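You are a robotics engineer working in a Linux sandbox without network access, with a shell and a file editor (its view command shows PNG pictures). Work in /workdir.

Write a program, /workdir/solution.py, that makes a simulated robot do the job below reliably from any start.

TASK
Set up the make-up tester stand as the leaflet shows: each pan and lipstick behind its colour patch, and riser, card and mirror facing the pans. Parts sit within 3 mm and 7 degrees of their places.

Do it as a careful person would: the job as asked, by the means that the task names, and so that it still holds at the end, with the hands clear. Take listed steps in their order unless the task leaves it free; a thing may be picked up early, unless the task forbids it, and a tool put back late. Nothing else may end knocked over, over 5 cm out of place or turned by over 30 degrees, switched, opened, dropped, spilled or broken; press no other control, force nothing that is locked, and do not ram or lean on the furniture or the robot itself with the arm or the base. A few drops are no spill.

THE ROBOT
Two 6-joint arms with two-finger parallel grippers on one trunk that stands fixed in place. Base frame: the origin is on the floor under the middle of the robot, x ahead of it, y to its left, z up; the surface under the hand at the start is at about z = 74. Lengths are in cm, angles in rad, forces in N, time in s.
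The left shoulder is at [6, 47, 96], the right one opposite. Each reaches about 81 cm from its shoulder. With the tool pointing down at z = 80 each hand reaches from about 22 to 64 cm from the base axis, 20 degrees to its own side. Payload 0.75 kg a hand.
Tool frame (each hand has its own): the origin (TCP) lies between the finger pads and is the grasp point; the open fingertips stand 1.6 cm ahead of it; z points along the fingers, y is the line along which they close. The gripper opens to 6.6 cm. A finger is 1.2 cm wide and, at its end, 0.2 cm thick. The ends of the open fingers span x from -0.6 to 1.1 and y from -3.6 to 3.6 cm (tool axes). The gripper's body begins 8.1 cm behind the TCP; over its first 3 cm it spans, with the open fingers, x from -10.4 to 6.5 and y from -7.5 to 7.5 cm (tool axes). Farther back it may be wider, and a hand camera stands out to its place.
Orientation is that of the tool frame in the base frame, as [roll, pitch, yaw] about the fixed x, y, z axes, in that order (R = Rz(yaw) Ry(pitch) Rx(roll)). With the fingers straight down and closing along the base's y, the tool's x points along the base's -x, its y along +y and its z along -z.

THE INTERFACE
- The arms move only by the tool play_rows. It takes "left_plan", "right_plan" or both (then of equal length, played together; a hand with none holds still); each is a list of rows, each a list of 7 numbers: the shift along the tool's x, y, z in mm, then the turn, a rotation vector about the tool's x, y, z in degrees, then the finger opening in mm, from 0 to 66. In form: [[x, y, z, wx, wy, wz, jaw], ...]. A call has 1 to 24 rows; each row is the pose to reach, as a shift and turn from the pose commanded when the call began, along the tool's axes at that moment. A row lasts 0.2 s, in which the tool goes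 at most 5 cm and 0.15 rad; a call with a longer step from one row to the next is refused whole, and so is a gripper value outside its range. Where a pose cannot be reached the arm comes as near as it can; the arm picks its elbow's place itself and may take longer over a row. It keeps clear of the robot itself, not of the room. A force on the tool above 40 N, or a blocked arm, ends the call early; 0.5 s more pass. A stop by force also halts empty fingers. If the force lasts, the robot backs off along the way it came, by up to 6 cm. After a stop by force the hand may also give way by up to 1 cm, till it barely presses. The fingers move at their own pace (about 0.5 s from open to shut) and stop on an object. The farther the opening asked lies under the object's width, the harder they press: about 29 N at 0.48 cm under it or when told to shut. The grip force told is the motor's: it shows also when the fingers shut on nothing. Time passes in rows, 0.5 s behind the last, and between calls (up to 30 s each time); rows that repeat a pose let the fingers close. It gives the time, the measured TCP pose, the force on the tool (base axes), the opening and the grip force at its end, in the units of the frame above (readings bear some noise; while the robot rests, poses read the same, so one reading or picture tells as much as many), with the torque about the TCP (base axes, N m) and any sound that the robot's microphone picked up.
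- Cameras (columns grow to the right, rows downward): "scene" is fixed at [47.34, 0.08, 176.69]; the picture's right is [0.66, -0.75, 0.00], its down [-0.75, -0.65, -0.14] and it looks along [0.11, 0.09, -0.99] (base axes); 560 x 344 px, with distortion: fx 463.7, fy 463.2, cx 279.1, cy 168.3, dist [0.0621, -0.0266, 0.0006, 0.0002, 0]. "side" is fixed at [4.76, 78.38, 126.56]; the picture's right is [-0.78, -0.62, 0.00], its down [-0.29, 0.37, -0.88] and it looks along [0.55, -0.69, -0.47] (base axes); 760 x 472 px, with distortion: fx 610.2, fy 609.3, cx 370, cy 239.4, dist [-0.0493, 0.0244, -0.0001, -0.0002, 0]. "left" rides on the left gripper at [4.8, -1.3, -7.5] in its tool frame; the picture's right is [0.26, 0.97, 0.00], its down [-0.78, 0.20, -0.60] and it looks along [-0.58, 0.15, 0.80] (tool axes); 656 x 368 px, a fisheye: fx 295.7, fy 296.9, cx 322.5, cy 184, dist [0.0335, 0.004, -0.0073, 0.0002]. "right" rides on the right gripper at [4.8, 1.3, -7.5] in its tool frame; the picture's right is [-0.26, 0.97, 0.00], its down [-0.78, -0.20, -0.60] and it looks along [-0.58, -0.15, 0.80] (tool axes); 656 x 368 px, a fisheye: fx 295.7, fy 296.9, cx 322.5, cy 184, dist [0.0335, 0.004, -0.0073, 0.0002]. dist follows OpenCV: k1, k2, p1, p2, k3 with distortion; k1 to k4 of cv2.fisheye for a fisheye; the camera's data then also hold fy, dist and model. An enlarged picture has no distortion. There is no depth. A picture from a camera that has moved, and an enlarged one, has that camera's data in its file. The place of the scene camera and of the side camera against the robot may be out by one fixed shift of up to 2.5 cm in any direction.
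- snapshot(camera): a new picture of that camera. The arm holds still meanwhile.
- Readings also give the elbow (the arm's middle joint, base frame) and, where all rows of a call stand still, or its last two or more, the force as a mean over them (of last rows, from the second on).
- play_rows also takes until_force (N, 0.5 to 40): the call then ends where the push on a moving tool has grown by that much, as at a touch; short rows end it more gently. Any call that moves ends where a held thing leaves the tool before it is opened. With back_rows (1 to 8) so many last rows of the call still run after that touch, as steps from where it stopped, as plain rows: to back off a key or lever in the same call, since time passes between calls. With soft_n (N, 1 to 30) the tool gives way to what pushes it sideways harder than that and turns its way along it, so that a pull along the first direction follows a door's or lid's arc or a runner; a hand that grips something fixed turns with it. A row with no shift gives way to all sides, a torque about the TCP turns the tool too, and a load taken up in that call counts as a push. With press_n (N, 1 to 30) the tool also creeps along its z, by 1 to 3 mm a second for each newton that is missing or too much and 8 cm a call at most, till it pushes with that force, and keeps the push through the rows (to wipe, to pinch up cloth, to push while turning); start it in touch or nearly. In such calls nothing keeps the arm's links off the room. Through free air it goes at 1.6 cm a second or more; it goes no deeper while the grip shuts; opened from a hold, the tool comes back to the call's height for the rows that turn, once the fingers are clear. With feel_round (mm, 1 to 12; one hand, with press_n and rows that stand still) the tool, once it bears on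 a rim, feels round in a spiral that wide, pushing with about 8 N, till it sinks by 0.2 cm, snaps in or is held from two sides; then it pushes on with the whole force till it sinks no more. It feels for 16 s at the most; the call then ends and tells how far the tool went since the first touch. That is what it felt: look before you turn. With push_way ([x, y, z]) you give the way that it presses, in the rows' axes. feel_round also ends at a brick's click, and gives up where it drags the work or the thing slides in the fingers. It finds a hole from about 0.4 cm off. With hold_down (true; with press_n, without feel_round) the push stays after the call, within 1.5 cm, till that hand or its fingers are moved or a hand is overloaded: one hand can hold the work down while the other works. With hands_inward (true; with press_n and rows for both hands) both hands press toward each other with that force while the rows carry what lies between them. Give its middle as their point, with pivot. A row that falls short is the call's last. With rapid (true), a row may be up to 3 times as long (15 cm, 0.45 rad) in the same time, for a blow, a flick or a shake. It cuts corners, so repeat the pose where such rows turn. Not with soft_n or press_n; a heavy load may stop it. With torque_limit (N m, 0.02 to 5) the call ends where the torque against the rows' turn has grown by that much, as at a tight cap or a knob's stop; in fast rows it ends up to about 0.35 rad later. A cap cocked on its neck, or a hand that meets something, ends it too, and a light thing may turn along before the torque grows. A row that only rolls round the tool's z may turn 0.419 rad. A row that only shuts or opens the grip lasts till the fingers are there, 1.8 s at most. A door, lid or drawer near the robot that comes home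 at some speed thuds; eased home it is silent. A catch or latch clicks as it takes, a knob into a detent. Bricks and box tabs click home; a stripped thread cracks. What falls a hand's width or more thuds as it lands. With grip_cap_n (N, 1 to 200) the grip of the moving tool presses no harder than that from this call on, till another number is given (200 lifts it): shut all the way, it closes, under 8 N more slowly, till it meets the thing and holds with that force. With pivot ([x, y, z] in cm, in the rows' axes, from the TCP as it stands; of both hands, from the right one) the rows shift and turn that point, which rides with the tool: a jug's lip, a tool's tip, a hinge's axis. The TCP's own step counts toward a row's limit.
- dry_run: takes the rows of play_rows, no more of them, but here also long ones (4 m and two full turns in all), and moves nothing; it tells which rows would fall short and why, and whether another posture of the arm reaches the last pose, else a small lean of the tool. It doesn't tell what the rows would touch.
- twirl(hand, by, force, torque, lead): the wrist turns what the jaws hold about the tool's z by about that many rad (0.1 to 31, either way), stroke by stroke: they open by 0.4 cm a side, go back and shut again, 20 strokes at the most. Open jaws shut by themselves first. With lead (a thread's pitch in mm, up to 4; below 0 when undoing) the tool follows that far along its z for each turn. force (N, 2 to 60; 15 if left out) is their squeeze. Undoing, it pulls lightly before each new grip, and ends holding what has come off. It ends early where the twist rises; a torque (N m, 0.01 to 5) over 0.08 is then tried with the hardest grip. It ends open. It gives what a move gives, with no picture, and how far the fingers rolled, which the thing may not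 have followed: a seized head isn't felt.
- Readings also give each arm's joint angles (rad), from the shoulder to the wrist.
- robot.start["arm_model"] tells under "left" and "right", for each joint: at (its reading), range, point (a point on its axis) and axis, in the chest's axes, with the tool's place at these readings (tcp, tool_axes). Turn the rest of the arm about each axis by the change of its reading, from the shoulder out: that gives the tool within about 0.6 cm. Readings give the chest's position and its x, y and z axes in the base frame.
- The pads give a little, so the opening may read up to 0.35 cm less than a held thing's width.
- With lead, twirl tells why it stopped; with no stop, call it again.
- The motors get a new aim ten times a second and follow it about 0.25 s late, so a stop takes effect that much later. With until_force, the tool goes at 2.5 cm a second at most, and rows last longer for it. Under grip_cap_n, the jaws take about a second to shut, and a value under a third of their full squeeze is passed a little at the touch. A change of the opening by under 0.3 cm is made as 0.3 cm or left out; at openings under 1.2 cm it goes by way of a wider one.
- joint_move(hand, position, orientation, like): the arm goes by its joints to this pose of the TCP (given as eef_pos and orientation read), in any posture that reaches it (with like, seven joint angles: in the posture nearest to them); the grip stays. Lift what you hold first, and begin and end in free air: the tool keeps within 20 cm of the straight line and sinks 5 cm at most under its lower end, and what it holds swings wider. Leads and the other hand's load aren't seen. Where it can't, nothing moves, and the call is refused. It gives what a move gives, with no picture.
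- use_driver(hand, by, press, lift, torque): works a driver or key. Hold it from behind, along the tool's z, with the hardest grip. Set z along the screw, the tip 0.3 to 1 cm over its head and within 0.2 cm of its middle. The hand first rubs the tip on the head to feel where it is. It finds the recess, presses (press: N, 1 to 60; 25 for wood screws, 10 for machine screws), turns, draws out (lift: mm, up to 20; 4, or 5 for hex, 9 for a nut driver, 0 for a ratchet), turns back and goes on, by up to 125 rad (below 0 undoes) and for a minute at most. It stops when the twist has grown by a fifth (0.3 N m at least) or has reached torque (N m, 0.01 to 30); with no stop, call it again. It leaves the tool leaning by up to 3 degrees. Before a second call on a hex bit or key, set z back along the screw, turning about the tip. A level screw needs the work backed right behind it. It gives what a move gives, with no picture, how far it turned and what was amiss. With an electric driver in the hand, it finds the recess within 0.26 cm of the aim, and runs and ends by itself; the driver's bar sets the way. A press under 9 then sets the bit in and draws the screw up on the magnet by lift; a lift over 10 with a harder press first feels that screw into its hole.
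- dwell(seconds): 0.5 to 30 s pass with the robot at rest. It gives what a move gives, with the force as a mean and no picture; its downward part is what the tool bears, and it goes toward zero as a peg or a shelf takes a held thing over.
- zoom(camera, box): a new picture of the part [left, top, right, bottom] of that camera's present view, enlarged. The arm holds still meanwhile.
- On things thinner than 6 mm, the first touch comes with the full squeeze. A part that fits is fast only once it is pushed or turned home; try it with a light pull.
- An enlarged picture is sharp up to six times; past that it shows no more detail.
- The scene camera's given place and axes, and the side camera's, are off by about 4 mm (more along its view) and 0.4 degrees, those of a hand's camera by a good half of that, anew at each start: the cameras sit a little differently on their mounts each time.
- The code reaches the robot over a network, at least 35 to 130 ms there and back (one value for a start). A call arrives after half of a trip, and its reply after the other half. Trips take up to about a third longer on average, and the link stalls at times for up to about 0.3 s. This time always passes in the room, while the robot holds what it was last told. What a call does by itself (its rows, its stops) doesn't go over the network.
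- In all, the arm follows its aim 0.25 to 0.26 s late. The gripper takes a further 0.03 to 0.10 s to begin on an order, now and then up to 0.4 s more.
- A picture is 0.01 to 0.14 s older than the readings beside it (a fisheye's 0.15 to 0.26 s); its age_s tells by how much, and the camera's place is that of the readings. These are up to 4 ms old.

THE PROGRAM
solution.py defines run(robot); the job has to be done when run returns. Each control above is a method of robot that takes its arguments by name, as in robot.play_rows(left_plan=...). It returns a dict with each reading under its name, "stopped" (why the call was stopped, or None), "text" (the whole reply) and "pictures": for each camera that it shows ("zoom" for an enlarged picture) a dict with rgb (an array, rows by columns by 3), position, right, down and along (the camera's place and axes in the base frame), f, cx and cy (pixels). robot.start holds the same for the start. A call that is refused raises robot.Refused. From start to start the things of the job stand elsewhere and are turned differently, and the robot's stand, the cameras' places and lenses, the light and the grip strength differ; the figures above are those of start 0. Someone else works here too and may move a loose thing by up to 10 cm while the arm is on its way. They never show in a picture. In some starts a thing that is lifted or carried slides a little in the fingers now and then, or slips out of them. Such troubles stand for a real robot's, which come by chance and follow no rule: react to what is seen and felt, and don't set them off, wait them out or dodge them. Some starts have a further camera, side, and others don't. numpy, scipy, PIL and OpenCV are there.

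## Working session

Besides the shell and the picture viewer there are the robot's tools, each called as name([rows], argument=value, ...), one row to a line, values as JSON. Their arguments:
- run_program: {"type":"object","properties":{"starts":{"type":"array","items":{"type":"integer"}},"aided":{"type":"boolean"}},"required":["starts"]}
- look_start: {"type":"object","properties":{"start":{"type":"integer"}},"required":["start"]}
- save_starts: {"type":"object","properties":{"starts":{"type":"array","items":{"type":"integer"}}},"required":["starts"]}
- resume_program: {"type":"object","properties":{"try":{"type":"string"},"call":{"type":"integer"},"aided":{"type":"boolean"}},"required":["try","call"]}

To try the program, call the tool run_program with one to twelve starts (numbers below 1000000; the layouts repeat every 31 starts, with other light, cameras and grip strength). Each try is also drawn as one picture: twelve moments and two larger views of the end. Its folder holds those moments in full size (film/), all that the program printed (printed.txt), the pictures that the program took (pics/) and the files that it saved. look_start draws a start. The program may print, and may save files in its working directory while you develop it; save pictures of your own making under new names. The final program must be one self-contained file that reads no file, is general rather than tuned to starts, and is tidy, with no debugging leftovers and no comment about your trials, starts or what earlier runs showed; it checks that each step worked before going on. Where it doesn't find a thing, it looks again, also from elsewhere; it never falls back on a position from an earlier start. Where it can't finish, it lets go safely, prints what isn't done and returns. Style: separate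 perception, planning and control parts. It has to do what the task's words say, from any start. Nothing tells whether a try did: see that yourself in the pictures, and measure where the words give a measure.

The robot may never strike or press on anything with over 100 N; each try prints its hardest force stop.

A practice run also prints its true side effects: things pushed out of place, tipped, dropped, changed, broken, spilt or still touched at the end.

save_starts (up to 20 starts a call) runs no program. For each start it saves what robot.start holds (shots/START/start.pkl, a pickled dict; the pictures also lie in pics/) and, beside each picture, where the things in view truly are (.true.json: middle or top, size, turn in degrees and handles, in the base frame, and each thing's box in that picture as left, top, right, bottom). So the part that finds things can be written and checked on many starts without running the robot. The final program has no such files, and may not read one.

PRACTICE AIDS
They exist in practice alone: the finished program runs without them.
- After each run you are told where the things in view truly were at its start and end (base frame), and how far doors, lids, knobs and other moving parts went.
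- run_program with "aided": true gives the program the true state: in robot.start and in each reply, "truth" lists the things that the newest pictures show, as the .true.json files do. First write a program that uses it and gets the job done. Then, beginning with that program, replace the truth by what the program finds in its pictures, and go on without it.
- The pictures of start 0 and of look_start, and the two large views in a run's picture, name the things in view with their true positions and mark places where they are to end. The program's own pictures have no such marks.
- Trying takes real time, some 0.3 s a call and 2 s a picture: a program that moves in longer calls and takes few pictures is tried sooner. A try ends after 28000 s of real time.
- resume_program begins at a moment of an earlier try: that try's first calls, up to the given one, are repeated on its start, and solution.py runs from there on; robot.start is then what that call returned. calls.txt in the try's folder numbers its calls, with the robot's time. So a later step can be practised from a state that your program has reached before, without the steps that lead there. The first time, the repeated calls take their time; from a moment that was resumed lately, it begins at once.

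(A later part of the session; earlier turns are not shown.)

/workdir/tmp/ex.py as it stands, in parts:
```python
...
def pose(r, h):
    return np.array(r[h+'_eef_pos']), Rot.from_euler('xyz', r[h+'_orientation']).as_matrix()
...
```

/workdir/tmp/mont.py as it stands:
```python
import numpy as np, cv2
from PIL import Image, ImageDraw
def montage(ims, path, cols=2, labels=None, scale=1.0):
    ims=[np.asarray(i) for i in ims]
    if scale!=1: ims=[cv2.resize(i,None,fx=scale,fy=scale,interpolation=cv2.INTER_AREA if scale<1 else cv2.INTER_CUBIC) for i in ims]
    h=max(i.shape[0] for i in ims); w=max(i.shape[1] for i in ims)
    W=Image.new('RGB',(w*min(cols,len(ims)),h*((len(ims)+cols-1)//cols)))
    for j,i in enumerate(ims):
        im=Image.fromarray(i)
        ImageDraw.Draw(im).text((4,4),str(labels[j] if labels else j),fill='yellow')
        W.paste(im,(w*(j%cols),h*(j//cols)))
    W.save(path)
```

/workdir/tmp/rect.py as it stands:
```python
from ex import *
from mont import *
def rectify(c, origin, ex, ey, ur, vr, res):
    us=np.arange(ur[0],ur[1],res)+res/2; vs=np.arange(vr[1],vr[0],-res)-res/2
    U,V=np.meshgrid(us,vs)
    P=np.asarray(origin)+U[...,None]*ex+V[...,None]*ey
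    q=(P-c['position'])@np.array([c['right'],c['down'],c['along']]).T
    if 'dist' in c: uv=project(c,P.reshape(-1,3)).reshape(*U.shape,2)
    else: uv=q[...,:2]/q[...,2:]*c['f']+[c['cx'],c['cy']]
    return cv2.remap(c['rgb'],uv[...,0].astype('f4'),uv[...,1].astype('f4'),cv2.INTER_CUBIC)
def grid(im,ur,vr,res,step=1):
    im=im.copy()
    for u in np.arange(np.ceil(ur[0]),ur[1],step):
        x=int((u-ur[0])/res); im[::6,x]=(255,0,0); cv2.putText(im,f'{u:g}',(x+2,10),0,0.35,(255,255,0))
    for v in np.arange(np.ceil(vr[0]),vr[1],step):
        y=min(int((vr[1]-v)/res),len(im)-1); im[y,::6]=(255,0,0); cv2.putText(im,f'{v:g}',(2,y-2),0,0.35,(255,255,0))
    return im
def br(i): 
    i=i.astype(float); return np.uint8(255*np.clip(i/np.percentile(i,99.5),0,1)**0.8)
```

run_program(starts=[0])

```text
start 0: the program ran to its end; ended at 236 s after 227 calls; force stops 0; side effects: none; picture: runs/007_start0/film.png
truly, at the start (base frame, cm): white tester base middle [54.0, 14.5, 76.1], turned -94.0 degrees; black lipstick riser middle [39.1, 9.6, 75.4], turned -94.0 degrees; blue eyeshadow pan middle [39.6, 33.1, 74.7], turned -70.0 degrees; grey eyeshadow pan middle [40.9, 28.2, 74.7], turned -74.0 degrees; brown eyeshadow pan middle [48.6, 30.8, 74.7], turned -81.0 degrees; pink eyeshadow pan middle [42.0, 39.2, 74.7], turned -69.0 degrees; orange eyeshadow pan middle [55.6, 31.0, 74.7], turned 11.0 degrees; green eyeshadow pan middle [55.1, 38.6, 74.7], turned 54.0 degrees; gold eyeshadow pan middle [61.3, 30.4, 74.7], turned 174.0 degrees; purple eyeshadow pan middle [65.0, 41.6, 74.7], turned -102.0 degrees; orange tester lipstick middle [38.9, -7.3, 77.7], turned -117.0 degrees; purple tester lipstick middle [39.6, -1.2, 77.7], turned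 -62.0 degrees; red tester lipstick middle [42.9, -7.1, 77.7], turned -68.0 degrees; pink tester lipstick middle [47.6, -10.5, 77.7], turned -108.0 degrees; big blusher brush middle [54.4, -10.2, 80.9], turned -72.0 degrees; slim eyeshadow brush middle [55.8, -14.5, 80.7], turned -72.0 degrees
truly, at the end (base frame, cm): white tester base middle [54.0, 14.5, 76.1], turned -94.0 degrees; black lipstick riser middle [39.1, 9.6, 75.4], turned -94.0 degrees; blue eyeshadow pan middle [39.6, 33.1, 74.7], turned -70.0 degrees; grey eyeshadow pan middle [40.9, 28.2, 74.7], turned -74.0 degrees; brown eyeshadow pan middle [48.6, 30.8, 74.7], turned -81.0 degrees; pink eyeshadow pan middle [42.0, 39.2, 74.7], turned -69.0 degrees; orange eyeshadow pan middle [55.6, 31.0, 74.7], turned 11.0 degrees; green eyeshadow pan middle [55.1, 38.6, 74.7], turned 54.0 degrees; gold eyeshadow pan middle [61.3, 30.4, 74.7], turned 174.0 degrees; purple eyeshadow pan middle [65.0, 41.6, 74.7], turned -102.0 degrees; orange tester lipstick middle [38.9, -7.3, 77.7], turned -117.0 degrees; purple tester lipstick middle [39.6, -1.2, 77.7], turned -62.0 degrees; red tester lipstick middle [42.9, -7.1, 77.7], turned -68.0 degrees; pink tester lipstick middle [47.6, -10.5, 77.7], turned -108.0 degrees; big blusher brush middle [54.4, -10.2, 80.9], turned -72.0 degrees; slim eyeshadow brush middle [55.8, -14.5, 80.7], turned -72.0 degrees
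t: 1.6
left_eef_pos: [49.9, 18.18, 83.79]
left_orientation: [3.136, 0.342, -3.14]
left_force: [2.7, -0.9, 4.8]
left_wrist_torque: [0.15, 0.25, 0.1]
left_gripper_width: 6.6
left_finger_force: 0.1
left_joint angles: [0.661, 0.576, 0.0, 1.531, -0.302, 0.789, 0.85]
left_elbow: [22.78, 33.91, 117.91]
right_eef_pos: [34.21, -8.98, 99.52]
right_orientation: [-3.133, -0.009, 3.142]
right_force: [1.9, 3.5, 2.8]
right_wrist_torque: [-0.27, 0.08, -0.04]
right_gripper_width: 6.6
right_finger_force: 0.1
right_joint angles: [0.932, 0.419, 0.0, 1.203, 0.003, 1.532, 0.93]
right_elbow: [16.51, -32.9, 120.98]
chest position: [-0.0, -0.01, 96.0]
chest axes: [[1.0, 0.0, 0.0], [0.0, 1.0, 0.0], [0.0, 0.0, 1.0]]
66 6.6 0.0
50 5.01 0.2
35 3.51 0.0
27 2.7 0.1
19 1.89 0.1
8 0.81 0.1
3 0.39 0.0
0 0.0 23.0
```

```bash
cd /workdir; cat > tmp/kin.py <<'EOF'
import numpy as np
from scipy.spatial.transform import Rotation as Rot
IDX=[0,1,3,4,5,6]
class Kin:
    def __init__(s,m,chest=(0,0,96)):
        s.at=np.array(m['at'])[IDX]; s.pt=np.array(m['point'])[IDX]+chest; ax=np.array(m['axis'])[IDX]; s.ax=ax/np.linalg.norm(ax,axis=1)[:,None]
        s.p=np.array(m['tcp'])+chest; s.R=Rot.from_matrix(np.array(m['tool_axes']).T).as_matrix(); s.rng=np.array(m['range'])[IDX]
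    def fk(s,q):
        R=np.eye(3); t=np.zeros(3); A=[];P=[]
        for i in range(6):
            a=R@s.ax[i]; p=R@s.pt[i]+t; A.append(a);P.append(p)
            Q=Rot.from_rotvec(a*(q[i]-s.at[i])).as_matrix(); R=Q@R; t=Q@(t-p)+p
        p=R@s.p+t; A=np.array(A);P=np.array(P)
        return p,R@s.R,np.vstack([np.cross(A,p-P).T,A.T])
    def ik(s,p,R,q):
        q=np.array(q,float)
        for _ in range(30):
            a,B,J=s.fk(q); e=np.r_[p-a,Rot.from_matrix(R@B.T).as_rotvec()]
            d=np.linalg.solve(J,e); q+=d*min(1,0.3/np.abs(d).max().clip(1e-9))
            if np.abs(d).max()<1e-7: break
        return q
EOF
python3 - <<'EOF'
import sys; sys.path.insert(0,'tmp')
from kin import *; from ex import pose
import pickle
np.set_printoptions(precision=2,suppress=True,linewidth=160)
s=pickle.load(open('shots/0/start.pkl','rb')); K=Kin(s['arm_model']['left'])
O=pickle.load(open('runs/007_start0/ident.pkl','rb'))
D=[]
for tag,p,R,r in O:
    q=np.array(r['left_joint angles'])[IDX]; pm,Rm=pose(r,'left')
    qm=K.ik(pm,Rm,q); qc=K.ik(p,R,q); J=K.fk(qm)[2]; J[:3]/=100
    tau=J.T@np.r_[r['left_force'],r['left_wrist_torque']]
    D.append((tag,qc,qm,q,tau,p,pm))
print('fk diff',np.abs(np.array([d[2]-d[3] for d in D])).max(0)*1000)
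for d in D[:26]+D[51:76]: print(d[0],(d[5]-D[0][5])*10,(d[6]-D[0][5])*10,'lag mrad',((d[1]-d[2])*1000).round(0),'tau',d[4].round(1))
pickle.dump(D,open('tmp/D.pkl','wb'))
EOF
python3 -c "import matplotlib; print(matplotlib.__version__)"; python3 -c "import numba" ; python3 -c "import mujoco"
```

```text
fk diff [1.97 1.84 3.41 2.94 3.34 4.54]
jm [0. 0. 0.] [-1.   1.8 -2.1] lag mrad [ 1. -3. -2. -1. -5. -0.] tau [-0.5 -2.6 -2.1 -0.3 -0.4  0. ]
ax0 [2. 0. 0.] [-1.6  2.1 -5.3] lag mrad [ -2.  -4. -11.   3.  -0.  -7.] tau [-0.  -0.6  1.2  0.2  1.1  0.1]
ax0 [4. 0. 0.] [-0.4  1.4 -6.7] lag mrad [ -4.  -5. -14.   4.   4.  -5.] tau [-0.2  0.8  3.9  0.3  2.1 -0. ]
ax0 [6. 0. 0.] [ 2.3  1.2 -6.7] lag mrad [ -3.  -7. -11.   5.   4.  -5.] tau [-0.3  0.8  3.7  0.2  2.1 -0.1]
ax0 [8. 0. 0.] [ 4.   1.9 -6.6] lag mrad [ -3.  -5. -14.   6.   4.  -7.] tau [-0.1  1.   4.   0.3  2.1 -0.1]
ax0 [10.  0.  0.] [ 6.5  1.9 -6.5] lag mrad [ -2.  -6. -12.   5.   4.  -6.] tau [-0.1  0.5  3.6  0.2  2.1 -0. ]
ax0 [12.  0.  0.] [ 7.6  1.7 -7.4] lag mrad [ -3.  -6. -14.   4.   4.  -7.] tau [ 0.2  1.1  4.2  0.4  2.3 -0. ]
ax0 [10.  0.  0.] [ 8.1  1.7 -7.1] lag mrad [ -0. -11.  -3.   2.  -0.  -1.] tau [-0.1 -0.2  0.6  0.   0.4 -0. ]
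ax0 [8. 0. 0.] [ 7.6  2.  -7.7] lag mrad [  2. -16.   2.   3.  -1.  -4.] tau [-0.2 -2.  -2.7 -0.3 -1.1  0. ]
ax0 [6. 0. 0.] [  4.8   2.8 -10.5] lag mrad [  3. -21.   3.  -1.  -5.  -1.] tau [-0.1 -1.6 -2.6 -0.2 -1.1  0.1]
ax0 [4. 0. 0.] [  2.1   3.5 -13.4] lag mrad [  3. -25.   0.   0.  -2.  -1.] tau [-0.2 -1.  -2.6 -0.2 -1.2  0.1]
ax0 [2. 0. 0.] [ -0.9   3.8 -15.8] lag mrad [  2. -29.  -3.   1.  -0.  -2.] tau [ 0.4 -1.  -3.  -0.1 -1.5  0.1]
ax0 [0. 0. 0.] [ -3.6   3.6 -18. ] lag mrad [  1. -34.  -1.   2.  -2.  -2.] tau [ 0.1 -0.5 -3.2 -0.2 -1.8  0. ]
ax0 [-2.  0.  0.] [ -5.2   3.6 -19.3] lag mrad [  1. -39.   3.   2.  -5.  -3.] tau [ 0.3 -0.2 -3.4 -0.1 -2.   0.1]
ax0 [-4.  0.  0.] [ -7.4   4.2 -21.4] lag mrad [  2. -42.   2.  -0.  -2.   0.] tau [ 0.3  0.3 -3.3 -0.1 -2.1  0. ]
ax0 [-6.  0.  0.] [-10.    5.1 -23.9] lag mrad [  3. -47.   1.   0.  -2.  -1.] tau [ 0.6  0.2 -3.3 -0.1 -2.1  0. ]
ax0 [-8.  0.  0.] [-12.3   4.7 -23.4] lag mrad [  1. -46.   2.   0.  -4.  -3.] tau [-0.  -0.1 -3.9 -0.3 -2.3  0. ]
ax0 [-10.   0.   0.] [-14.3   4.8 -22.7] lag mrad [  2. -45.   2.  -0.  -5.  -2.] tau [ 0.6  0.1 -3.6 -0.1 -2.2  0.1]
ax0 [-12.   0.   0.] [-16.3   5.2 -22.7] lag mrad [  2. -44.  -1.   1.  -3.  -1.] tau [ 0.5  0.5 -3.5 -0.1 -2.3  0. ]
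ax0 [-10.   0.   0.] [-16.6   4.9 -22.2] lag mrad [ -1. -38.  -9.   3.  -1.  -7.] tau [ 0.3  1.1 -0.6  0.1 -0.7  0. ]
ax0 [-8.  0.  0.] [-16.2   4.5 -21.5] lag mrad [ -4. -32. -18.   5.   5.  -7.] tau [ 0.1  3.2  3.   0.3  0.8 -0. ]
ax0 [-6.  0.  0.] [-13.4   3.4 -18.7] lag mrad [ -5. -28. -15.   6.   4. -10.] tau [-0.3  2.6  2.8  0.2  0.8 -0. ]
ax0 [-4.  0.  0.] [-10.1   3.6 -16.2] lag mrad [ -3. -23. -15.   5.   5.  -6.] tau [ 0.   1.9  3.   0.2  1.2 -0.1]
ax0 [-2.  0.  0.] [ -8.    3.4 -14.2] lag mrad [ -3. -18. -17.   6.   5.  -6.] tau [ 0.6  1.6  2.8  0.4  1.  -0. ]
ax0 [0. 0. 0.] [ -5.3   2.7 -11.6] lag mrad [ -3. -14. -15.   6.   4.  -7.] tau [-0.2  1.6  3.3  0.2  1.5 -0. ]
dwell [0. 0. 0.] [ -4.6   2.2 -10.9] lag mrad [ -3. -14. -12.   4.   4.  -5.] tau [-0.2  1.2  2.5  0.2  1.1 -0. ]
ax2 [0. 0. 2.] [ -4.    1.7 -14.8] lag mrad [ -3. -31.  -3.   3.   3.  -3.] tau [-0.2  0.4 -0.3 -0.1 -0.4 -0. ]
ax2 [0. 0. 4.] [ -4.4   2.5 -14.8] lag mrad [ -3. -33.  -6.   7.   4.  -8.] tau [-0.2  1.4  0.2 -0.  -0.5 -0. ]
ax2 [0. 0. 6.] [ -4.8   2.8 -14.7] lag mrad [ -2. -37.  -6.   5.   4.  -5.] tau [ 1.   1.1 -1.   0.1 -1.3 -0. ]
ax2 [0. 0. 8.] [ -5.6   3.2 -14.9] lag mrad [ -3. -40.  -8.   7.   5.  -7.] tau [ 0.8  2.3  0.7  0.2 -0.5 -0.1]
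ax2 [ 0.  0. 10.] [ -6.2   3.9 -14.8] lag mrad [ -2. -43. -10.   5.   5.  -5.] tau [ 0.1  2.5  1.2  0.1 -0.2 -0. ]
ax2 [ 0.  0. 12.] [ -6.8   4.2 -14.7] lag mrad [ -3. -46. -11.   6.   5.  -6.] tau [ 0.5  3.1  1.6  0.3 -0.2 -0. ]
ax2 [ 0.  0. 10.] [ -6.6   4.1 -14.4] lag mrad [ -2. -43.  -7.   2.  -1.  -1.] tau [-0.5  2.3  0.7 -0.  -0.3 -0. ]
ax2 [0. 0. 8.] [ -6.3   3.8 -14.2] lag mrad [ -3. -40.  -5.   3.  -6.  -3.] tau [ 0.2  0.7 -1.8 -0.1 -1.2 -0. ]
ax2 [0. 0. 6.] [ -5.6   3.5 -13.8] lag mrad [ -2. -35.  -5.   0.  -3.  -2.] tau [ 0.5  0.7 -1.4  0.1 -1.   0. ]
ax2 [0. 0. 4.] [ -5.    2.9 -13.7] lag mrad [ -2. -32.  -2.   2.  -6.  -4.] tau [-0.3 -0.2 -2.  -0.2 -1.   0. ]
ax2 [0. 0. 2.] [ -4.1   2.2 -13.3] lag mrad [ -2. -29.  -0.   1.  -5.  -2.] tau [-0.1 -0.6 -2.4 -0.1 -1.2  0.1]
ax2 [0. 0. 0.] [ -3.8   2.  -13.2] lag mrad [ -2. -25.   1.  -2.  -8.   1.] tau [-0.5 -0.3 -0.6 -0.1 -0.1  0. ]
ax2 [ 0.  0. -2.] [ -2.9   1.3 -13. ] lag mrad [ -2. -22.   2.   0.  -5.   1.] tau [ 0.7 -1.3 -2.5 -0.  -1.1  0. ]
ax2 [ 0.  0. -4.] [ -2.5   1.1 -13.4] lag mrad [ -1. -18.   0.  -1.  -3.   2.] tau [ 0.2 -1.3 -2.3 -0.1 -0.9  0.1]
ax2 [ 0.  0. -6.] [ -2.1   0.9 -13.4] lag mrad [ -2. -14.   1.   2.  -4.  -2.] tau [ 0.6 -1.9 -2.4 -0.1 -0.8  0. ]
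ax2 [ 0.  0. -8.] [ -2.    0.9 -13.7] lag mrad [ -1. -11.   0.   0.  -4.   1.] tau [ 0.8 -2.1 -2.5  0.  -0.9  0. ]
ax2 [  0.   0. -10.] [ -1.5   0.8 -14.3] lag mrad [-1. -8.  1.  0. -5. -1.] tau [ 0.2 -1.9 -2.1 -0.1 -0.6  0. ]
ax2 [  0.   0. -12.] [ -1.1   0.4 -15. ] lag mrad [-1. -6. -0.  1. -2. -2.] tau [-0.4 -2.5 -1.9 -0.2 -0.3  0.1]
ax2 [  0.   0. -10.] [ -1.4   0.6 -15.5] lag mrad [-1. -9. -4.  4.  5. -5.] tau [ 0.1 -2.3 -2.  -0.2 -0.7  0. ]
ax2 [ 0.  0. -8.] [ -1.5   0.7 -15.7] lag mrad [ -1. -14.  -3.   5.   6.  -7.] tau [-0.  -0.8 -0.9 -0.1 -0.5  0. ]
ax2 [ 0.  0. -6.] [ -2.6   1.8 -16.3] lag mrad [ -1. -17.  -7.   4.   6.  -5.] tau [ 0.1 -0.   0.3 -0.   0.  -0.1]
ax2 [ 0.  0. -4.] [ -3.    2.2 -16.5] lag mrad [ -1. -20.  -8.   5.   8.  -7.] tau [-0.   0.  -0.3 -0.1 -0.4 -0.1]
ax2 [ 0.  0. -2.] [ -3.8   2.9 -16.4] lag mrad [ -1. -23. -10.   7.   8.  -8.] tau [-0.1  0.8  0.8  0.   0.1 -0. ]
ax2 [0. 0. 0.] [ -4.7   3.4 -16.7] lag mrad [ -2. -27. -10.   6.   4.  -7.] tau [-0.4  1.4  1.2 -0.1  0.2 -0.1]
dwell [0. 0. 0.] [ -4.    3.2 -16. ] lag mrad [ -1. -27.  -7.   5.   4.  -7.] tau [ 0.2  1.2  0.8  0.1 -0.  -0. ]Traceback (most recent call last):
  File "<string>", line 1, in <module>
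    import matplotlib; print(matplotlib.__version__)
    ^^^^^^^^^^^^^^^^^
ModuleNotFoundError: No module named 'matplotlib'
Traceback (most recent call last):
  File "<string>", line 1, in <module>
    import numba
ModuleNotFoundError: No module named 'numba'
```

```bash
cd /workdir; python3 - <<'EOF'
import pickle, numpy as np
np.set_printoptions(precision=1,suppress=True,linewidth=160)
D=pickle.load(open('tmp/D.pkl','rb'))
for j in range(6):
    for tag in ('ax','rand','big'):
        rows=np.array([((D[i][2]-D[i-1][2])[j]*1e3,(D[i][1]-D[i][2])[j]*1e3) for i in range(1,len(D)) if D[i][0].startswith(tag)])
        s=''
        for lo,hi in ((-1e4,-15),(-15,-3),(-3,3),(3,15),(15,1e4)):
            m=(rows[:,0]>lo)&(rows[:,0]<=hi)
            s+=f' | n{m.sum():2d} {rows[m,1].mean():6.1f}±{rows[m,1].std():4.1f}' if m.any() else ' |                '
        print(j,f'{tag:5s}',s)
print('dwell creep', np.array([(D[i][6]-D[i-1][6])*10 for i in range(1,len(D)) if D[i][0]=='dwell']).std(0))
for i in range(len(D)):
    if D[i][0]=='big': print((D[i][2]-D[i-1][2])*1e3, (D[i][1]-D[i][2])*1e3, (D[i+1][2]-D[i][2])*1e3, np.hypot(*(D[i][6][:2]-[6,47])).round())
EOF
```

```text
0 ax     |                 | n 9   -2.8± 0.6 | n55   -1.1± 2.3 | n 8    1.7± 0.6 |                
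0 rand   | n13   -2.7± 2.0 | n 5   -3.1± 1.6 | n 4    0.2± 2.8 | n 8    2.0± 2.4 | n10    2.5± 1.9
0 big    | n11   -3.5± 2.6 | n 1   -1.9± 0.0 |                 |                 | n13    3.2± 2.0
1 ax     |                 | n 3  -44.9± 1.0 | n61  -24.1±11.0 | n 8   -5.7± 0.9 |                
1 rand   | n 8  -45.4± 2.3 | n 4  -44.6± 2.2 | n14  -22.0±11.8 | n 3  -13.1±15.0 | n11   -2.3± 2.2
1 big    | n 8  -37.7± 3.9 | n 2  -22.4±12.9 |                 | n 2  -18.7±18.4 | n13   -1.1± 2.0
2 ax     |                 | n19  -14.5± 1.4 | n34   -4.7± 4.7 | n19    0.7± 2.2 |                
2 rand   | n18  -18.0± 3.8 | n 3  -13.5± 6.7 | n 1   -0.1± 0.0 | n 1   -7.0± 0.0 | n17    1.5± 4.5
2 big    | n11  -17.4± 2.8 | n 1  -15.3± 0.0 |                 |                 | n13    1.1± 5.2
3 ax     |                 | n 3    1.9± 1.2 | n67    3.5± 2.3 | n 2    5.1± 0.1 |                
3 rand   | n16   -3.6± 4.4 | n 3   -7.3± 3.7 | n 3   -1.5± 2.9 | n 4   -0.5± 4.5 | n14    4.3± 4.4
3 big    | n 9   -4.9± 3.6 | n 1   -3.3± 0.0 |                 | n 2   -0.2± 1.3 | n13    4.1± 3.3
4 ax     |                 | n17   -2.8± 2.6 | n38    0.2± 4.5 | n17    5.1± 1.3 |                
4 rand   | n16   -2.8± 5.4 | n 6   -2.8± 2.2 | n 1    1.4± 0.0 | n 2    6.3± 2.3 | n15    6.9± 4.8
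4 big    | n13   -6.1± 3.4 | n 1    2.4± 0.0 |                 |                 | n11    6.7± 2.6
5 ax     |                 | n17   -5.9± 1.2 | n37   -3.8± 3.6 | n18   -2.3± 1.1 |                
5 rand   | n15   -4.1± 6.1 | n 5   -0.3± 3.0 | n 2   -2.7± 8.4 | n 2   -0.8± 2.7 | n16    3.0± 4.0
5 big    | n15   -5.6± 4.8 |                 | n 1   -0.2± 0.0 |                 | n 9    5.7± 3.7
dwell creep [0.6 0.5 0.6]
[-304.1 -473.7  371.   301.6  228.6 -557.9] [ -9.5 -34.2   1.2   6.8   8.7 -15.2] [-3.8 -2.3  2.2  3.5  1.  -7.7] 37.0
[  45.8  219.4 -383.9   45.9  161.  -403.4] [  5.8  -2.9 -15.2  -1.    1.7  -2.4] [ 0.4  0.2 -1.   0.2 -1.3 -1.7] 45.0
[ 263.2  -11.6   51.8 -249.4  -70.  1103.4] [  3.2 -35.3  -4.8  -4.8   2.    6.4] [ 1.1 -0.6  0.2 -0.1  0.6  1. ] 46.0
[-289.8    3.6  256.6  153.6 -244.8 -405.1] [ -7.   -0.3  -0.8   8.9  -2.1 -11.3] [-1.  -0.   3.4 -0.2 -3.4 -0.7] 41.0
[ 157.8   69.1 -329.5  -18.8   42.1 -337.9] [  0.8  -0.9 -17.8   1.1   3.1 -11.1] [ 0.1  1.  -2.6  0.9  1.5 -2.4] 51.0
[  59.   -95.5  527.6 -541.8 -471.3  736.6] [  2.6 -37.8   3.5  -7.7  -7.7   9.3] [ 0.2 -0.9  1.4 -1.2 -6.1  1.5] 44.0
[-260.1  159.6 -428.5  592.2  549.2 -472.9] [ -0.2   0.9 -20.3   0.9  10.1   2.2] [-1.6  3.1 -3.5  3.5  0.9 -3.6] 46.0
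[ -35.4  116.5 -309.6   44.8  264.4  223.6] [ -2.2  -2.  -17.3   2.7   7.1   3.5] [-0.5  1.4 -2.8  0.   1.4  1.5] 50.0
[  94.5 -264.   301.1  -13.2  -62.3 -414.9] [  5.2 -42.8   7.6  -3.3  -8.2  -1.5] [ 1.9 -2.9  3.7 -0.  -0.8 -0.1] 43.0
[ 250.3   41.    20.2 -394.3 -335.2  571.2] [  6.5   1.4 -13.1 -11.6  -6.6  14.1] [ 3.5  2.6  0.4 -7.6 -2.8  7.5] 50.0
[  83.4   46.2  -13.4  180.5   51.4 -167.4] [  3.1  -1.2 -15.3   5.7   4.4  -3.9] [ 0.7  0.4 -0.6 -0.1  0.4  0.7] 49.0
[ -97.3  119.4 -383.5  172.5  427.2   40. ] [ -2.5  -3.2 -17.4   4.5   8.1   4.1] [-1.3  0.6 -1.7  2.1  0.4  1.1] 51.0
[-175.4   30.7  262.4 -106.7 -398.   -54.1] [ -3.   -4.6   3.5  -3.2 -11.5  -5.2] [-0.4  1.   1.2 -0.2 -2.2  0.1] 50.0
[  80.9  -78.9  -45.7 -150.6  186.7  407.4] [  5.7 -42.2 -13.2  -5.1   5.5   5.4] [ 2.2 -3.1 -0.9 -1.8  1.6  1.9] 49.0
[ 107.9 -240.8  348.9  177.5 -145.9 -517.9] [  1.6 -37.    4.1   5.1  -7.9 -11. ] [ 0.2 -0.6  0.9  2.4  0.6 -1.3] 42.0
[-180.3   -7.6  136.1  134.9  -58.4 -519.4] [-3.  -9.6  6.3  2.9 -6.  -4.2] [-0.5  0.7  0.5  0.5  0.8 -0.8] 38.0
[  16.7   92.2 -355.6    3.2  175.6  -92.8] [  3.3   3.3 -23.9   1.1   9.5  -1.4] [ 0.   1.2 -2.9  0.3  1.7 -2.1] 46.0
[ 233.5    4.4  146.7 -248.7 -242.1  669. ] [  1.6 -37.1   1.7  -1.2  -3.8   0.6] [ 0.8 -1.3  2.1 -2.3 -2.1  2.5] 47.0
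[-188.4  156.  -209.5  233.6 -123.  -680.7] [ -1.8  -1.4 -14.5   0.7  -5.2  -0.5] [-1.6  0.3  0.   2.9 -2.5 -1.9] 54.0
[-199.3  -47.9   64.4   13.9  205.4   -2. ] [ -1.6 -39.9  -1.6  -1.5   7.   -0.2] [-0.5  0.3 -1.8 -3.4  8.7  1.6] 49.0
[ 230.7 -348.3  429.5 -150.6  -11.7  759.8] [  2.1 -30.2   2.1  -3.7   2.4   4.1] [ 0.1 -0.5  0.8  0.9  1.8 -0.4] 37.0
[ 110.4  253.8 -346.8  159.1  219.1 -237.3] [  0.1  -2.1 -18.4   5.5   8.6  -8.5] [ 0.4 -0.   0.4  1.8 -1.5 -2.4] 42.0
[  -6.7  218.7 -300.6 -409.9 -158.6  497.4] [ -1.9   0.1 -18.3  -7.8  -3.8   3.9] [-0.7  2.3 -4.4  0.4  0.2  0.3] 54.0
[-163.3 -479.3  636.8  202.6 -248.  -597.3] [ -5.5 -37.2   5.   10.4  -9.3  -8.7] [-0.5 -2.8  3.3  0.1 -0.6 -0.5] 41.0
[ -51.5  243.2 -186.3   24.1 -174.8 -134.1] [ -2.   -1.6 -15.1  -0.2  -8.7  -2. ] [-0.3  1.6 -3.4 -1.5  1.1  2.7] 49.0
```

```bash
cd /workdir
python3 - <<'EOF'
import sys; sys.path.insert(0,'tmp')
from rect import *
import json
np.set_printoptions(precision=2,suppress=True,linewidth=160)
from collections import defaultdict
S=defaultdict(list)
for i in range(40):
    s=pickle.load(open(f'shots/{i}/start.pkl','rb'))
    for cam in ['scene','left','right','side']:
        im=s['pictures'][cam]['rgb'].astype(float); f=cv2.blur(im,(3,3))
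        r,g,b=f.transpose(2,0,1)
        m=(g>r*1.25)&(b>r*1.2)&(g>25)&(g>b*0.85)
        if m.sum()<2000: continue
        teal=np.median(f[m],0); S[cam,'teal'].append(teal)
        for t in json.load(open(f'shots/{i}/pics/000_{cam}.true.json'))['things']:
            l,tp,rr,bt=t['box']
            if 'pan' in t['name'] and cam!='side' and min(rr-l,bt-tp)>9 and abs((rr-l)-(bt-tp))<5:
                S['all',t['name']].append(f[(tp+bt)//2,(l+rr)//2]/teal)
            if 'base' in t['name']:
                p=f[tp:bt,l:rr].reshape(-1,3); q=p/teal; p=q[(q[:,0]>2)&(q[:,2]>1.2)]
                if len(p)>500: S[cam,'white'].append(np.median(p,0))
for k,v in sorted(S.items()):
    v=np.array(v); c=v/v.mean(1,keepdims=True)
    print(k,len(v),np.median(v,0),'level',np.percentile(v.mean(1),[5,50,95]),'chroma',np.percentile(c,5,0),np.percentile(c,95,0))
EOF
```

```text
Traceback (most recent call last):
  File "<stdin>", line 16, in <module>
KeyError: 'box'
```

```bash
cd /workdir; python3 - <<'EOF'
import sys; sys.path.insert(0,'tmp')
from rect import *
import json
np.set_printoptions(precision=2,suppress=True,linewidth=160)
from collections import defaultdict
S=defaultdict(list)
for i in range(40):
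    s=pickle.load(open(f'shots/{i}/start.pkl','rb'))
    for cam in ['scene','left','right','side']:
        im=s['pictures'][cam]['rgb'].astype(float); f=cv2.blur(im,(3,3))
        r,g,b=f.transpose(2,0,1)
        m=(g>r*1.25)&(b>r*1.2)&(g>25)&(g>b*0.85)
        if m.sum()<2000: continue
        teal=np.median(f[m],0); S[cam,'teal'].append(teal)
        for t in json.load(open(f'shots/{i}/pics/000_{cam}.true.json'))['things']:
            if 'box' not in t: continue
            l,tp,rr,bt=t['box']
            if 'pan' in t['name'] and cam!='side' and min(rr-l,bt-tp)>9 and abs((rr-l)-(bt-tp))<5:
                S['all',t['name']].append(f[(tp+bt)//2,(l+rr)//2]/teal)
            if 'base' in t['name']:
                p=f[tp:bt,l:rr].reshape(-1,3); q=p/teal; p=q[(q[:,0]>2)&(q[:,2]>1.2)]
                if len(p)>500: S[cam,'white'].append(np.median(p,0))
for k,v in sorted(S.items()):
    v=np.array(v); c=v/v.mean(1,keepdims=True)
    print(k,len(v),np.median(v,0),'level',np.percentile(v.mean(1),[5,50,95]),'chroma',np.percentile(c,5,0),np.percentile(c,95,0))
EOF
```

```text
('all', 'blue eyeshadow pan') 83 [0.67 0.76 1.33] level [0.76 0.93 1.28] chroma [0.65 0.78 0.84] [1.27 0.89 1.55]
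('all', 'brown eyeshadow pan') 89 [1.28 0.59 0.42] level [0.65 0.76 0.83] chroma [1.59 0.73 0.5 ] [1.78 0.8  0.62]
('all', 'gold eyeshadow pan') 79 [2.35 1.31 0.52] level [1.32 1.38 1.49] chroma [1.63 0.92 0.32] [1.75 0.96 0.43]
('all', 'green eyeshadow pan') 80 [0.78 1.11 0.63] level [0.71 0.83 0.9 ] chroma [0.89 1.26 0.71] [0.99 1.39 0.79]
('all', 'grey eyeshadow pan') 82 [1.25 0.89 0.92] level [0.91 1.02 1.18] chroma [1.21 0.85 0.89] [1.26 0.88 0.92]
('all', 'orange eyeshadow pan') 89 [2.47 0.97 0.44] level [1.14 1.29 1.4 ] chroma [1.84 0.71 0.3 ] [2.   0.77 0.4 ]
('all', 'pink eyeshadow pan') 80 [2.47 1.15 1.33] level [1.37 1.65 1.8 ] chroma [1.46 0.66 0.78] [1.56 0.72 0.82]
('all', 'purple eyeshadow pan') 80 [1.33 0.58 1.2 ] level [0.89 1.04 1.11] chroma [1.26 0.52 1.13] [1.32 0.61 1.18]
('left', 'teal') 40 [71.72 98.61 94.61] level [ 72.73  87.65 109.26] chroma [0.77 1.1  1.03] [0.85 1.13 1.13]
('left', 'white') 28 [2.51 1.74 1.71] level [1.91 1.98 2.11] chroma [1.24 0.87 0.85] [1.28 0.89 0.87]
('right', 'teal') 40 [70.67 99.56 94.94] level [ 66.04  89.43 107.89] chroma [0.75 1.1  1.03] [0.84 1.14 1.14]
('right', 'white') 31 [2.46 1.71 1.67] level [1.81 1.94 2.23] chroma [1.24 0.86 0.84] [1.3  0.89 0.87]
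('scene', 'teal') 40 [54.   74.83 72.17] level [59.11 66.96 82.9 ] chroma [0.74 1.1  1.03] [0.84 1.15 1.14]
('scene', 'white') 40 [2.69 1.82 1.78] level [1.96 2.1  2.28] chroma [1.25 0.86 0.83] [1.31 0.88 0.86]
('side', 'teal') 40 [48.89 74.17 70.5 ] level [56.07 64.74 74.29] chroma [0.71 1.12 1.05] [0.81 1.17 1.15]
('side', 'white') 40 [2.77 1.78 1.72] level [1.97 2.1  2.19] chroma [1.3  0.84 0.81] [1.35 0.86 0.85]
```

```bash
mkdir -p /workdir/src; cd /workdir; cat > src/p10_geometry.py <<'EOF'
# ---------------------------------------------------------------------------
# Geometry: poses are 4 x 4 matrices, lengths are in cm
# ---------------------------------------------------------------------------

def rigid(rotation=None, shift=(0, 0, 0)):
    pose = np.eye(4)
    if rotation is not None:
        pose[:3, :3] = rotation
    pose[:3, 3] = shift
    return pose


def rotation_of(vector):
    return cv2.Rodrigues(np.asarray(vector, float))[0]


def vector_of(rotation):
    return Rotation.from_matrix(rotation[:3, :3]).as_rotvec()


def shifted(x=0.0, y=0.0, z=0.0):
    return rigid(None, (x, y, z))


def turned(axis, degrees):
    return rigid(rotation_of(np.eye(3)['xyz'.index(axis)] * np.radians(degrees)))


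def standing(x, y, yaw, z=TABLE_Z):
    return shifted(x, y, z) @ turned('z', yaw)


def inverse(pose):
    return rigid(pose[:3, :3].T, -pose[:3, :3].T @ pose[:3, 3])


def carry(pose, points):
    return np.asarray(points, float) @ pose[:3, :3].T + pose[:3, 3]


def twist(six):
    """The pose with the shift six[:3] and the rotation vector six[3:]."""
    return rigid(rotation_of(six[3:]), six[:3])


def six_of(pose):
    return np.r_[pose[:3, 3], vector_of(pose)]


def between(start, end, share):
    turn = rotation_of(share * vector_of(start[:3, :3].T @ end[:3, :3]))
    return rigid(start[:3, :3] @ turn, start[:3, 3] + share * (end[:3, 3] - start[:3, 3]))


def yaw_of(pose):
    return np.degrees(np.arctan2(pose[1, 0] - pose[0, 1], pose[0, 0] + pose[1, 1]))


def lean_of(pose):
    return np.degrees(np.arccos(np.clip(pose[2, 2], -1, 1)))


def wrapped(degrees, period=360):
    return (degrees + period / 2) % period - period / 2


def length(vectors):
    return np.linalg.norm(vectors, axis=-1)


def unit(vectors):
    return vectors / np.maximum(length(vectors), 1e-9)[..., None]


class Solid:
    """A convex body of one colour."""

    def __init__(self, colour, points, outlined=True):
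        self.colour, self.outlined = colour, outlined
        self.points = np.asarray(points, float)
        self.hull = ConvexHull(self.points)
        self.planes = np.unique(self.hull.equations.round(6) + 0.0, axis=0)

    def edges(self):
        """Each edge as its two ends and the normals of its two faces."""
        normals = self.hull.equations[:, :3]
        for face, neighbours in enumerate(self.hull.neighbors):
            for corner, other in enumerate(neighbours):
                if other > face and normals[face] @ normals[other] < 0.9999:
                    ends = self.points[np.delete(self.hull.simplices[face], corner)]
                    yield ends[0], ends[1], normals[face], normals[other]


def block(colour, width, depth, low, high, at=(0, 0), outlined=True):
    corners = [(at[0] + a * width / 2, at[1] + b * depth / 2, z)
               for a in (-1, 1) for b in (-1, 1) for z in (low, high)]
    return Solid(colour, corners, outlined)


def circle(radius, sides=20):
    angles = np.arange(sides) * 2 * np.pi / sides
    return radius * np.column_stack([np.cos(angles), np.sin(angles)])


def lathed(colour, profile, at=(0, 0), outlined=True):
    """A round body about an upright axis; profile lists (radius, height)."""
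    return Solid(colour, [(*(point + at), z) for radius, z in profile for point in circle(radius)], outlined)


def rectangle(width, depth):
    return np.array([(-1, -1), (1, -1), (1, 1), (-1, 1)]) * (width / 2, depth / 2)


class Mark:
    """A flat convex outline on a face: a print or a hole. It lies in the x-y plane of its pose."""

    def __init__(self, colour, ground, outline, pose):
        self.colour, self.ground = colour, ground
        self.points = carry(pose, np.column_stack([outline, np.zeros(len(outline))]))
        self.normal = pose[:3, 2]


class Shape:
    """Solids and marks, with points sampled along all their edges."""

    def __init__(self, solids, marks=(), step=0.25):
        self.solids, self.marks = list(solids), list(marks)
        rows = []
        for solid in self.solids:
            if solid.outlined:
                rows += [(*edge, solid.colour, None) for edge in solid.edges()]
        for mark in self.marks:
            for start, end in zip(mark.points, np.roll(mark.points, -1, axis=0)):
                outward = unit(np.cross(end - start, mark.normal))
                rows.append((start, end, mark.normal, outward, mark.colour, mark.ground))
        samples = []
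        for start, end, first, second, colour, ground in rows:
            count = max(1, round(length(end - start) / step))
            for share in (np.arange(count) + 0.5) / count:
                samples.append([*(start + share * (end - start)), *unit(end - start), *first, *second,
                                COLOUR_INDEX[colour], COLOUR_INDEX.get(ground, -1)])
        samples = np.array(samples).reshape(-1, 14)
        self.edge_points, self.edge_ways, self.first, self.second = np.split(samples[:, :12], 4, axis=1)
        self.inner, self.outer = samples[:, 12:].T.astype(int)
        self.points = np.vstack([solid.points for solid in self.solids])
        low, high = self.points.min(0), self.points.max(0)
        self.middle, self.radius = (low + high) / 2, length(high - low) / 2

    def first_hit(self, origin, rays):
        """How far along each ray (of unit length) the shape is met, and the colour there."""
        depth, colour = np.full(len(rays), np.inf), np.full(len(rays), -1)
        along = rays @ (self.middle - origin)
        near = np.flatnonzero(length(self.middle - origin) ** 2 - along ** 2 < self.radius ** 2)
        for solid in self.solids if len(near) else ():
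            slope = rays[near] @ solid.planes[:, :3].T
            slope[np.abs(slope) < 1e-12] = 1e-12
            reach = -(solid.planes[:, :3] @ origin + solid.planes[:, 3]) / slope
            entry = np.where(slope < 0, reach, 0).max(1)
            hit = (entry > 0) & (entry < np.where(slope > 0, reach, np.inf).min(1)) & (entry < depth[near])
            depth[near[hit]], colour[near[hit]] = entry[hit], COLOUR_INDEX[solid.colour]
        for mark in self.marks if len(near) else ():
            height = (origin - mark.points[0]) @ mark.normal
            if height > 0:
                reach = height / np.maximum(-rays[near] @ mark.normal, 1e-9)
                inward = np.cross(mark.normal, np.roll(mark.points, -1, axis=0) - mark.points)
                inside = (origin + reach[:, None] * rays[near]) @ inward.T > (mark.points * inward).sum(1)
                colour[near[inside.all(1) & (np.abs(reach - depth[near]) < 0.05)]] = COLOUR_INDEX[mark.colour]
        return depth, colour

    def distance(self, points):
        """A lower bound of each point's distance from the shape; below 0 inside it."""
        return np.min([(points @ solid.planes[:, :3].T + solid.planes[:, 3]).max(-1)
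                       for solid in self.solids], axis=0)


EOF
cat > src/p00_head.py <<'EOF'
"""Sets up the make-up tester stand in the order of its leaflet."""
import itertools
from dataclasses import dataclass, field

import cv2
import numpy as np
from scipy.optimize import linear_sum_assignment
from scipy.spatial import ConvexHull
from scipy.spatial.transform import Rotation

TABLE_Z = 74.0

# Colour of a top face under white balance, then the range of shading that it shows.
COLOURS = {
    'table': ((0.39, 0.57, 0.58), 0.35, 1.3),
    'white': ((1.00, 1.00, 1.00), 0.6, 1.7),
    'black': ((0.20, 0.21, 0.21), 0.1, 1.4),
    'brass': ((0.95, 0.78, 0.36), 0.45, 1.4),
    'wood': ((0.85, 0.65, 0.42), 0.45, 1.2),
    'blue': ((0.26, 0.43, 0.77), 0.5, 1.25),
    'brown': ((0.50, 0.34, 0.24), 0.5, 1.25),
    'gold': ((0.92, 0.75, 0.30), 0.5, 1.25),
    'green': ((0.30, 0.63, 0.36), 0.5, 1.25),
    'grey': ((0.49, 0.51, 0.53), 0.5, 1.25),
    'orange': ((0.96, 0.55, 0.25), 0.5, 1.25),
    'pink': ((0.96, 0.65, 0.77), 0.5, 1.25),
    'purple': ((0.52, 0.33, 0.70), 0.5, 1.25),
    'red': ((0.80, 0.22, 0.24), 0.5, 1.25),
    'rose': ((0.92, 0.50, 0.68), 0.5, 1.25),
    'card': ((0.95, 0.72, 0.82), 0.5, 1.2),
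    'petrol': ((0.20, 0.50, 0.52), 0.45, 1.2),
    'hair': ((0.42, 0.33, 0.27), 0.45, 1.3),
}
COLOUR_INDEX = {name: index for index, name in enumerate(COLOURS)}


EOF
cat > src/p30_vision.py <<'EOF'
# ---------------------------------------------------------------------------
# Perception: pictures, and fitting known shapes to their edges
# ---------------------------------------------------------------------------

PALETTE = np.array([rgb for rgb, _, _ in COLOURS.values()], np.float32)
SHADES = np.array([shades for _, *shades in COLOURS.values()], np.float32)


def colour_misfit(pixels, colour):
    """How unlike each pixel is to any shade of the colour with this index; about 1 at the limit."""
    rgb, shades = PALETTE[colour], SHADES[colour]
    shade = np.clip((pixels * rgb).sum(-1) / (rgb * rgb).sum(-1), shades[..., 0], shades[..., 1])
    return length(pixels - shade[..., None] * rgb) / (0.045 + 0.055 * length(pixels))


def table_balance(rgb):
    """The gains that give the table its known colour, or None if too little of it shows."""
    pixels = cv2.blur(rgb.astype(np.float32), (5, 5))[::3, ::3].reshape(-1, 3)
    red, green, blue = pixels.T
    table = (green > 1.22 * red) & (blue > 1.17 * red) & (green > 35) & (np.abs(green - blue) < 0.16 * green)
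    if table.mean() < 0.04:
        return None
    lit = pixels[table & (green >= np.percentile(green[table], 30))]
    return PALETTE[COLOUR_INDEX['table']] / np.median(lit, axis=0)


class View:
    """A picture with its lens; pose leads from the camera's axes to the world's."""

    def __init__(self, picture, fallback_gains=None):
        axes = np.column_stack([picture['right'], picture['down'], picture['along']])
        self.told_pose = rigid(Rotation.from_matrix(axes).as_matrix(), picture['position'])
        self.pose = self.told_pose
        self.focal = np.array([picture['f'], picture.get('fy', picture['f'])])
        self.centre = np.array([picture['cx'], picture['cy']])
        self.fisheye = picture.get('model') == 'fisheye'
        self.dist = np.array(picture.get('dist', np.zeros(5)))
        self.rgb = picture['rgb']
        self.size = np.array(self.rgb.shape[1::-1])
        self.gains = table_balance(self.rgb)
        if self.gains is None:
            self.gains = fallback_gains if fallback_gains is not None else 1 / np.percentile(self.rgb, 90)
        self.image = (self.rgb * self.gains).astype(np.float32)
        self.smooth = cv2.GaussianBlur(self.image, (0, 0), 1.0)

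    def lens(self, points):
        """Pixels of points given in the camera's axes."""
        flat, depth = points[..., :2], points[..., 2]
        if self.fisheye:
            angle = np.arctan2(length(flat), depth)
            bent = angle * np.polyval([*self.dist[::-1], 1], np.minimum(angle, 1.4) ** 2)
            return unit(flat) * bent[..., None] * self.focal + self.centre
        flat = flat / np.maximum(depth, 1e-3)[..., None]
        k1, k2, _, _, k3 = self.dist
        scale = np.polyval([k3, k2, k1, 1], np.minimum((flat ** 2).sum(-1), 1.5))
        return flat * scale[..., None] * self.focal + self.centre

    def pixels(self, points):
        return self.lens(carry(inverse(self.pose), points))

    def shows(self, pixels, margin=3):
        inside = ((pixels >= margin) & (pixels < self.size - margin)).all(-1)
        return inside & (length(pixels - self.centre) < 1.08 * self.focal[0]) if self.fisheye else inside

    def sample(self, pixels, image=None):
        """The colours at an array of pixels."""
        image = self.smooth if image is None else image
        flat = pixels.reshape(-1, 2).astype(np.float32)
        padded = np.resize(flat, (len(flat) // 1024 + 1, 1024, 2)) if len(flat) else np.zeros((1, 1, 2), np.float32)
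        values = cv2.remap(image, padded, None, cv2.INTER_LINEAR, borderMode=cv2.BORDER_REPLICATE)
        return values.reshape(-1, *image.shape[2:])[:len(flat)].reshape(*pixels.shape[:-1], *image.shape[2:])


def cast(origin, rays, bodies):
    """Depth and colour of what each ray meets among bodies, which lists (shape, pose)."""
    depth, colour = np.full(len(rays), np.inf), np.full(len(rays), -1)
    for shape, pose in bodies:
        hit, its_colour = shape.first_hit(carry(inverse(pose), origin), rays @ pose[:3, :3])
        nearer = hit < depth
        depth[nearer], colour[nearer] = hit[nearer], its_colour[nearer]
    return depth, colour


@dataclass
class Outline:
    """The points of a shape's edges that a view should show, in the shape's own axes."""
    points: np.ndarray
    outward: np.ndarray
    ways: np.ndarray
    inner: np.ndarray
    outer: np.ndarray


def visible_outline(view, shape, pose, others):
    eye = carry(inverse(pose), view.pose[:3, 3])
    sight = unit(shape.edge_points - eye)
    first, second = (sight * shape.first).sum(1), (sight * shape.second).sum(1)
    printed = shape.outer >= 0
    chosen = np.where(printed, first < -0.15, first * second < 0)
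    chosen &= view.shows(view.pixels(carry(pose, shape.edge_points)))
    chosen &= np.abs((sight * shape.edge_ways).sum(1)) < 0.95
    points, ways, sight, printed = shape.edge_points[chosen], shape.edge_ways[chosen], sight[chosen], printed[chosen]
    outward = unit(np.cross(ways, sight))
    away = np.where(printed[:, None], shape.second[chosen], shape.first[chosen] + shape.second[chosen])
    outward *= np.sign((outward * away).sum(1))[:, None]
    reach = length(points - eye)
    rays = [unit(sight + side * outward * 1.5 / view.focal[0]) @ pose[:3, :3].T for side in (0, 1, -1)]
    depth, colour = cast(view.pose[:3, 3], np.vstack(rays), [(shape, pose), *others])
    depth, colour = depth.reshape(3, -1), colour.reshape(3, -1)
    inner = np.where(printed | (colour[2] < 0), shape.inner[chosen], colour[2])
    outer = colour[1]
    keep = (depth[0] > reach - 0.06) & (depth[1:] > reach - 0.6).all(0) & (inner != outer)
    return Outline(points[keep], outward[keep], ways[keep], inner[keep], outer[keep])


def find_edges(view, outline, pose, search):
    """Looks across the outline for the step from its inner to its outer colour.

    Gives the pixels found, the normals there and a weight from 0 to 1 for each.
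    """
    start, ahead, beside = (view.pixels(carry(pose, outline.points + 0.01 * step))
                            for step in (0, outline.ways, outline.outward))
    way = unit(ahead - start)
    normal = way[:, ::-1] * (1, -1)
    normal *= np.sign((normal * (beside - start)).sum(1))[:, None]
    steps = np.arange(-search - 4, search + 5)
    line = start[:, None] + steps[:, None] * normal[:, None]
    profile = np.mean([view.sample(line + side * way[:, None]) for side in (-1.5, 0, 1.5)], axis=0)
    inside = (profile[:, :-8] + profile[:, 1:-7] + profile[:, 2:-6]) / 3
    outside = (profile[:, 8:] + profile[:, 7:-1] + profile[:, 6:-2]) / 3
    step = outside - inside
    slope = ((profile[:, 5:-3] - profile[:, 3:-5]) * unit(step)).sum(-1)
    inner, outer = outline.inner[:, None], outline.outer[:, None]
    known = outer >= 0
    fits_inner, fits_outer = colour_misfit(inside, inner), colour_misfit(outside, outer)
    contrast = length(step) / (0.1 + 0.1 * length(inside + outside))
    score = (np.minimum(contrast, 1) / (1 + (fits_inner / 1.6) ** 4)
             * np.where(known, 0.35 + 0.65 / (1 + (fits_outer / 1.6) ** 4), 0.6)
             / (1 + np.exp(np.clip(3 * (fits_inner - colour_misfit(outside, inner)) + 1.5, -30, 30))))
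    peak = np.zeros_like(slope, bool)
    peak[:, 1:-1] = (slope[:, 1:-1] >= slope[:, :-2]) & (slope[:, 1:-1] > slope[:, 2:])
    score *= peak * view.shows(line[:, 4:-4])
    best = np.argmax(score * np.exp(-0.5 * (steps[4:-4] / search) ** 2), axis=1).clip(1, 2 * search - 1)
    rows = np.arange(len(best))
    before, at, after = (slope[rows, best + side] for side in (-1, 0, 1))
    fraction = np.clip(0.5 * (before - after) / np.minimum(before - 2 * at + after, -1e-6), -0.5, 0.5)
    return start + (steps[4:-4][best] + fraction)[:, None] * normal, normal, score[rows, best]


EOF
cat > build.py <<'EOF'
import glob,sys
src=''.join(open(f).read() for f in sorted(glob.glob('/workdir/src/p*.py')))
open(sys.argv[1] if len(sys.argv)>1 else '/workdir/tmp/sol.py','w').write(src.rstrip()+'\n')
EOF
python3 - <<'EOF'
import sys; sys.path.insert(0,'tmp')
from rect import *
L=pickle.load(open('runs/007_start0/log.pkl','rb'))
montage([np.uint8(255*np.clip(l[1]['rgb']/150,0,1)**0.6) for l in L if l[0] in('jaw66','jaw27','jaw8','jaw0')],'tmp/m.png')
EOF
```

```text
(no output)
```

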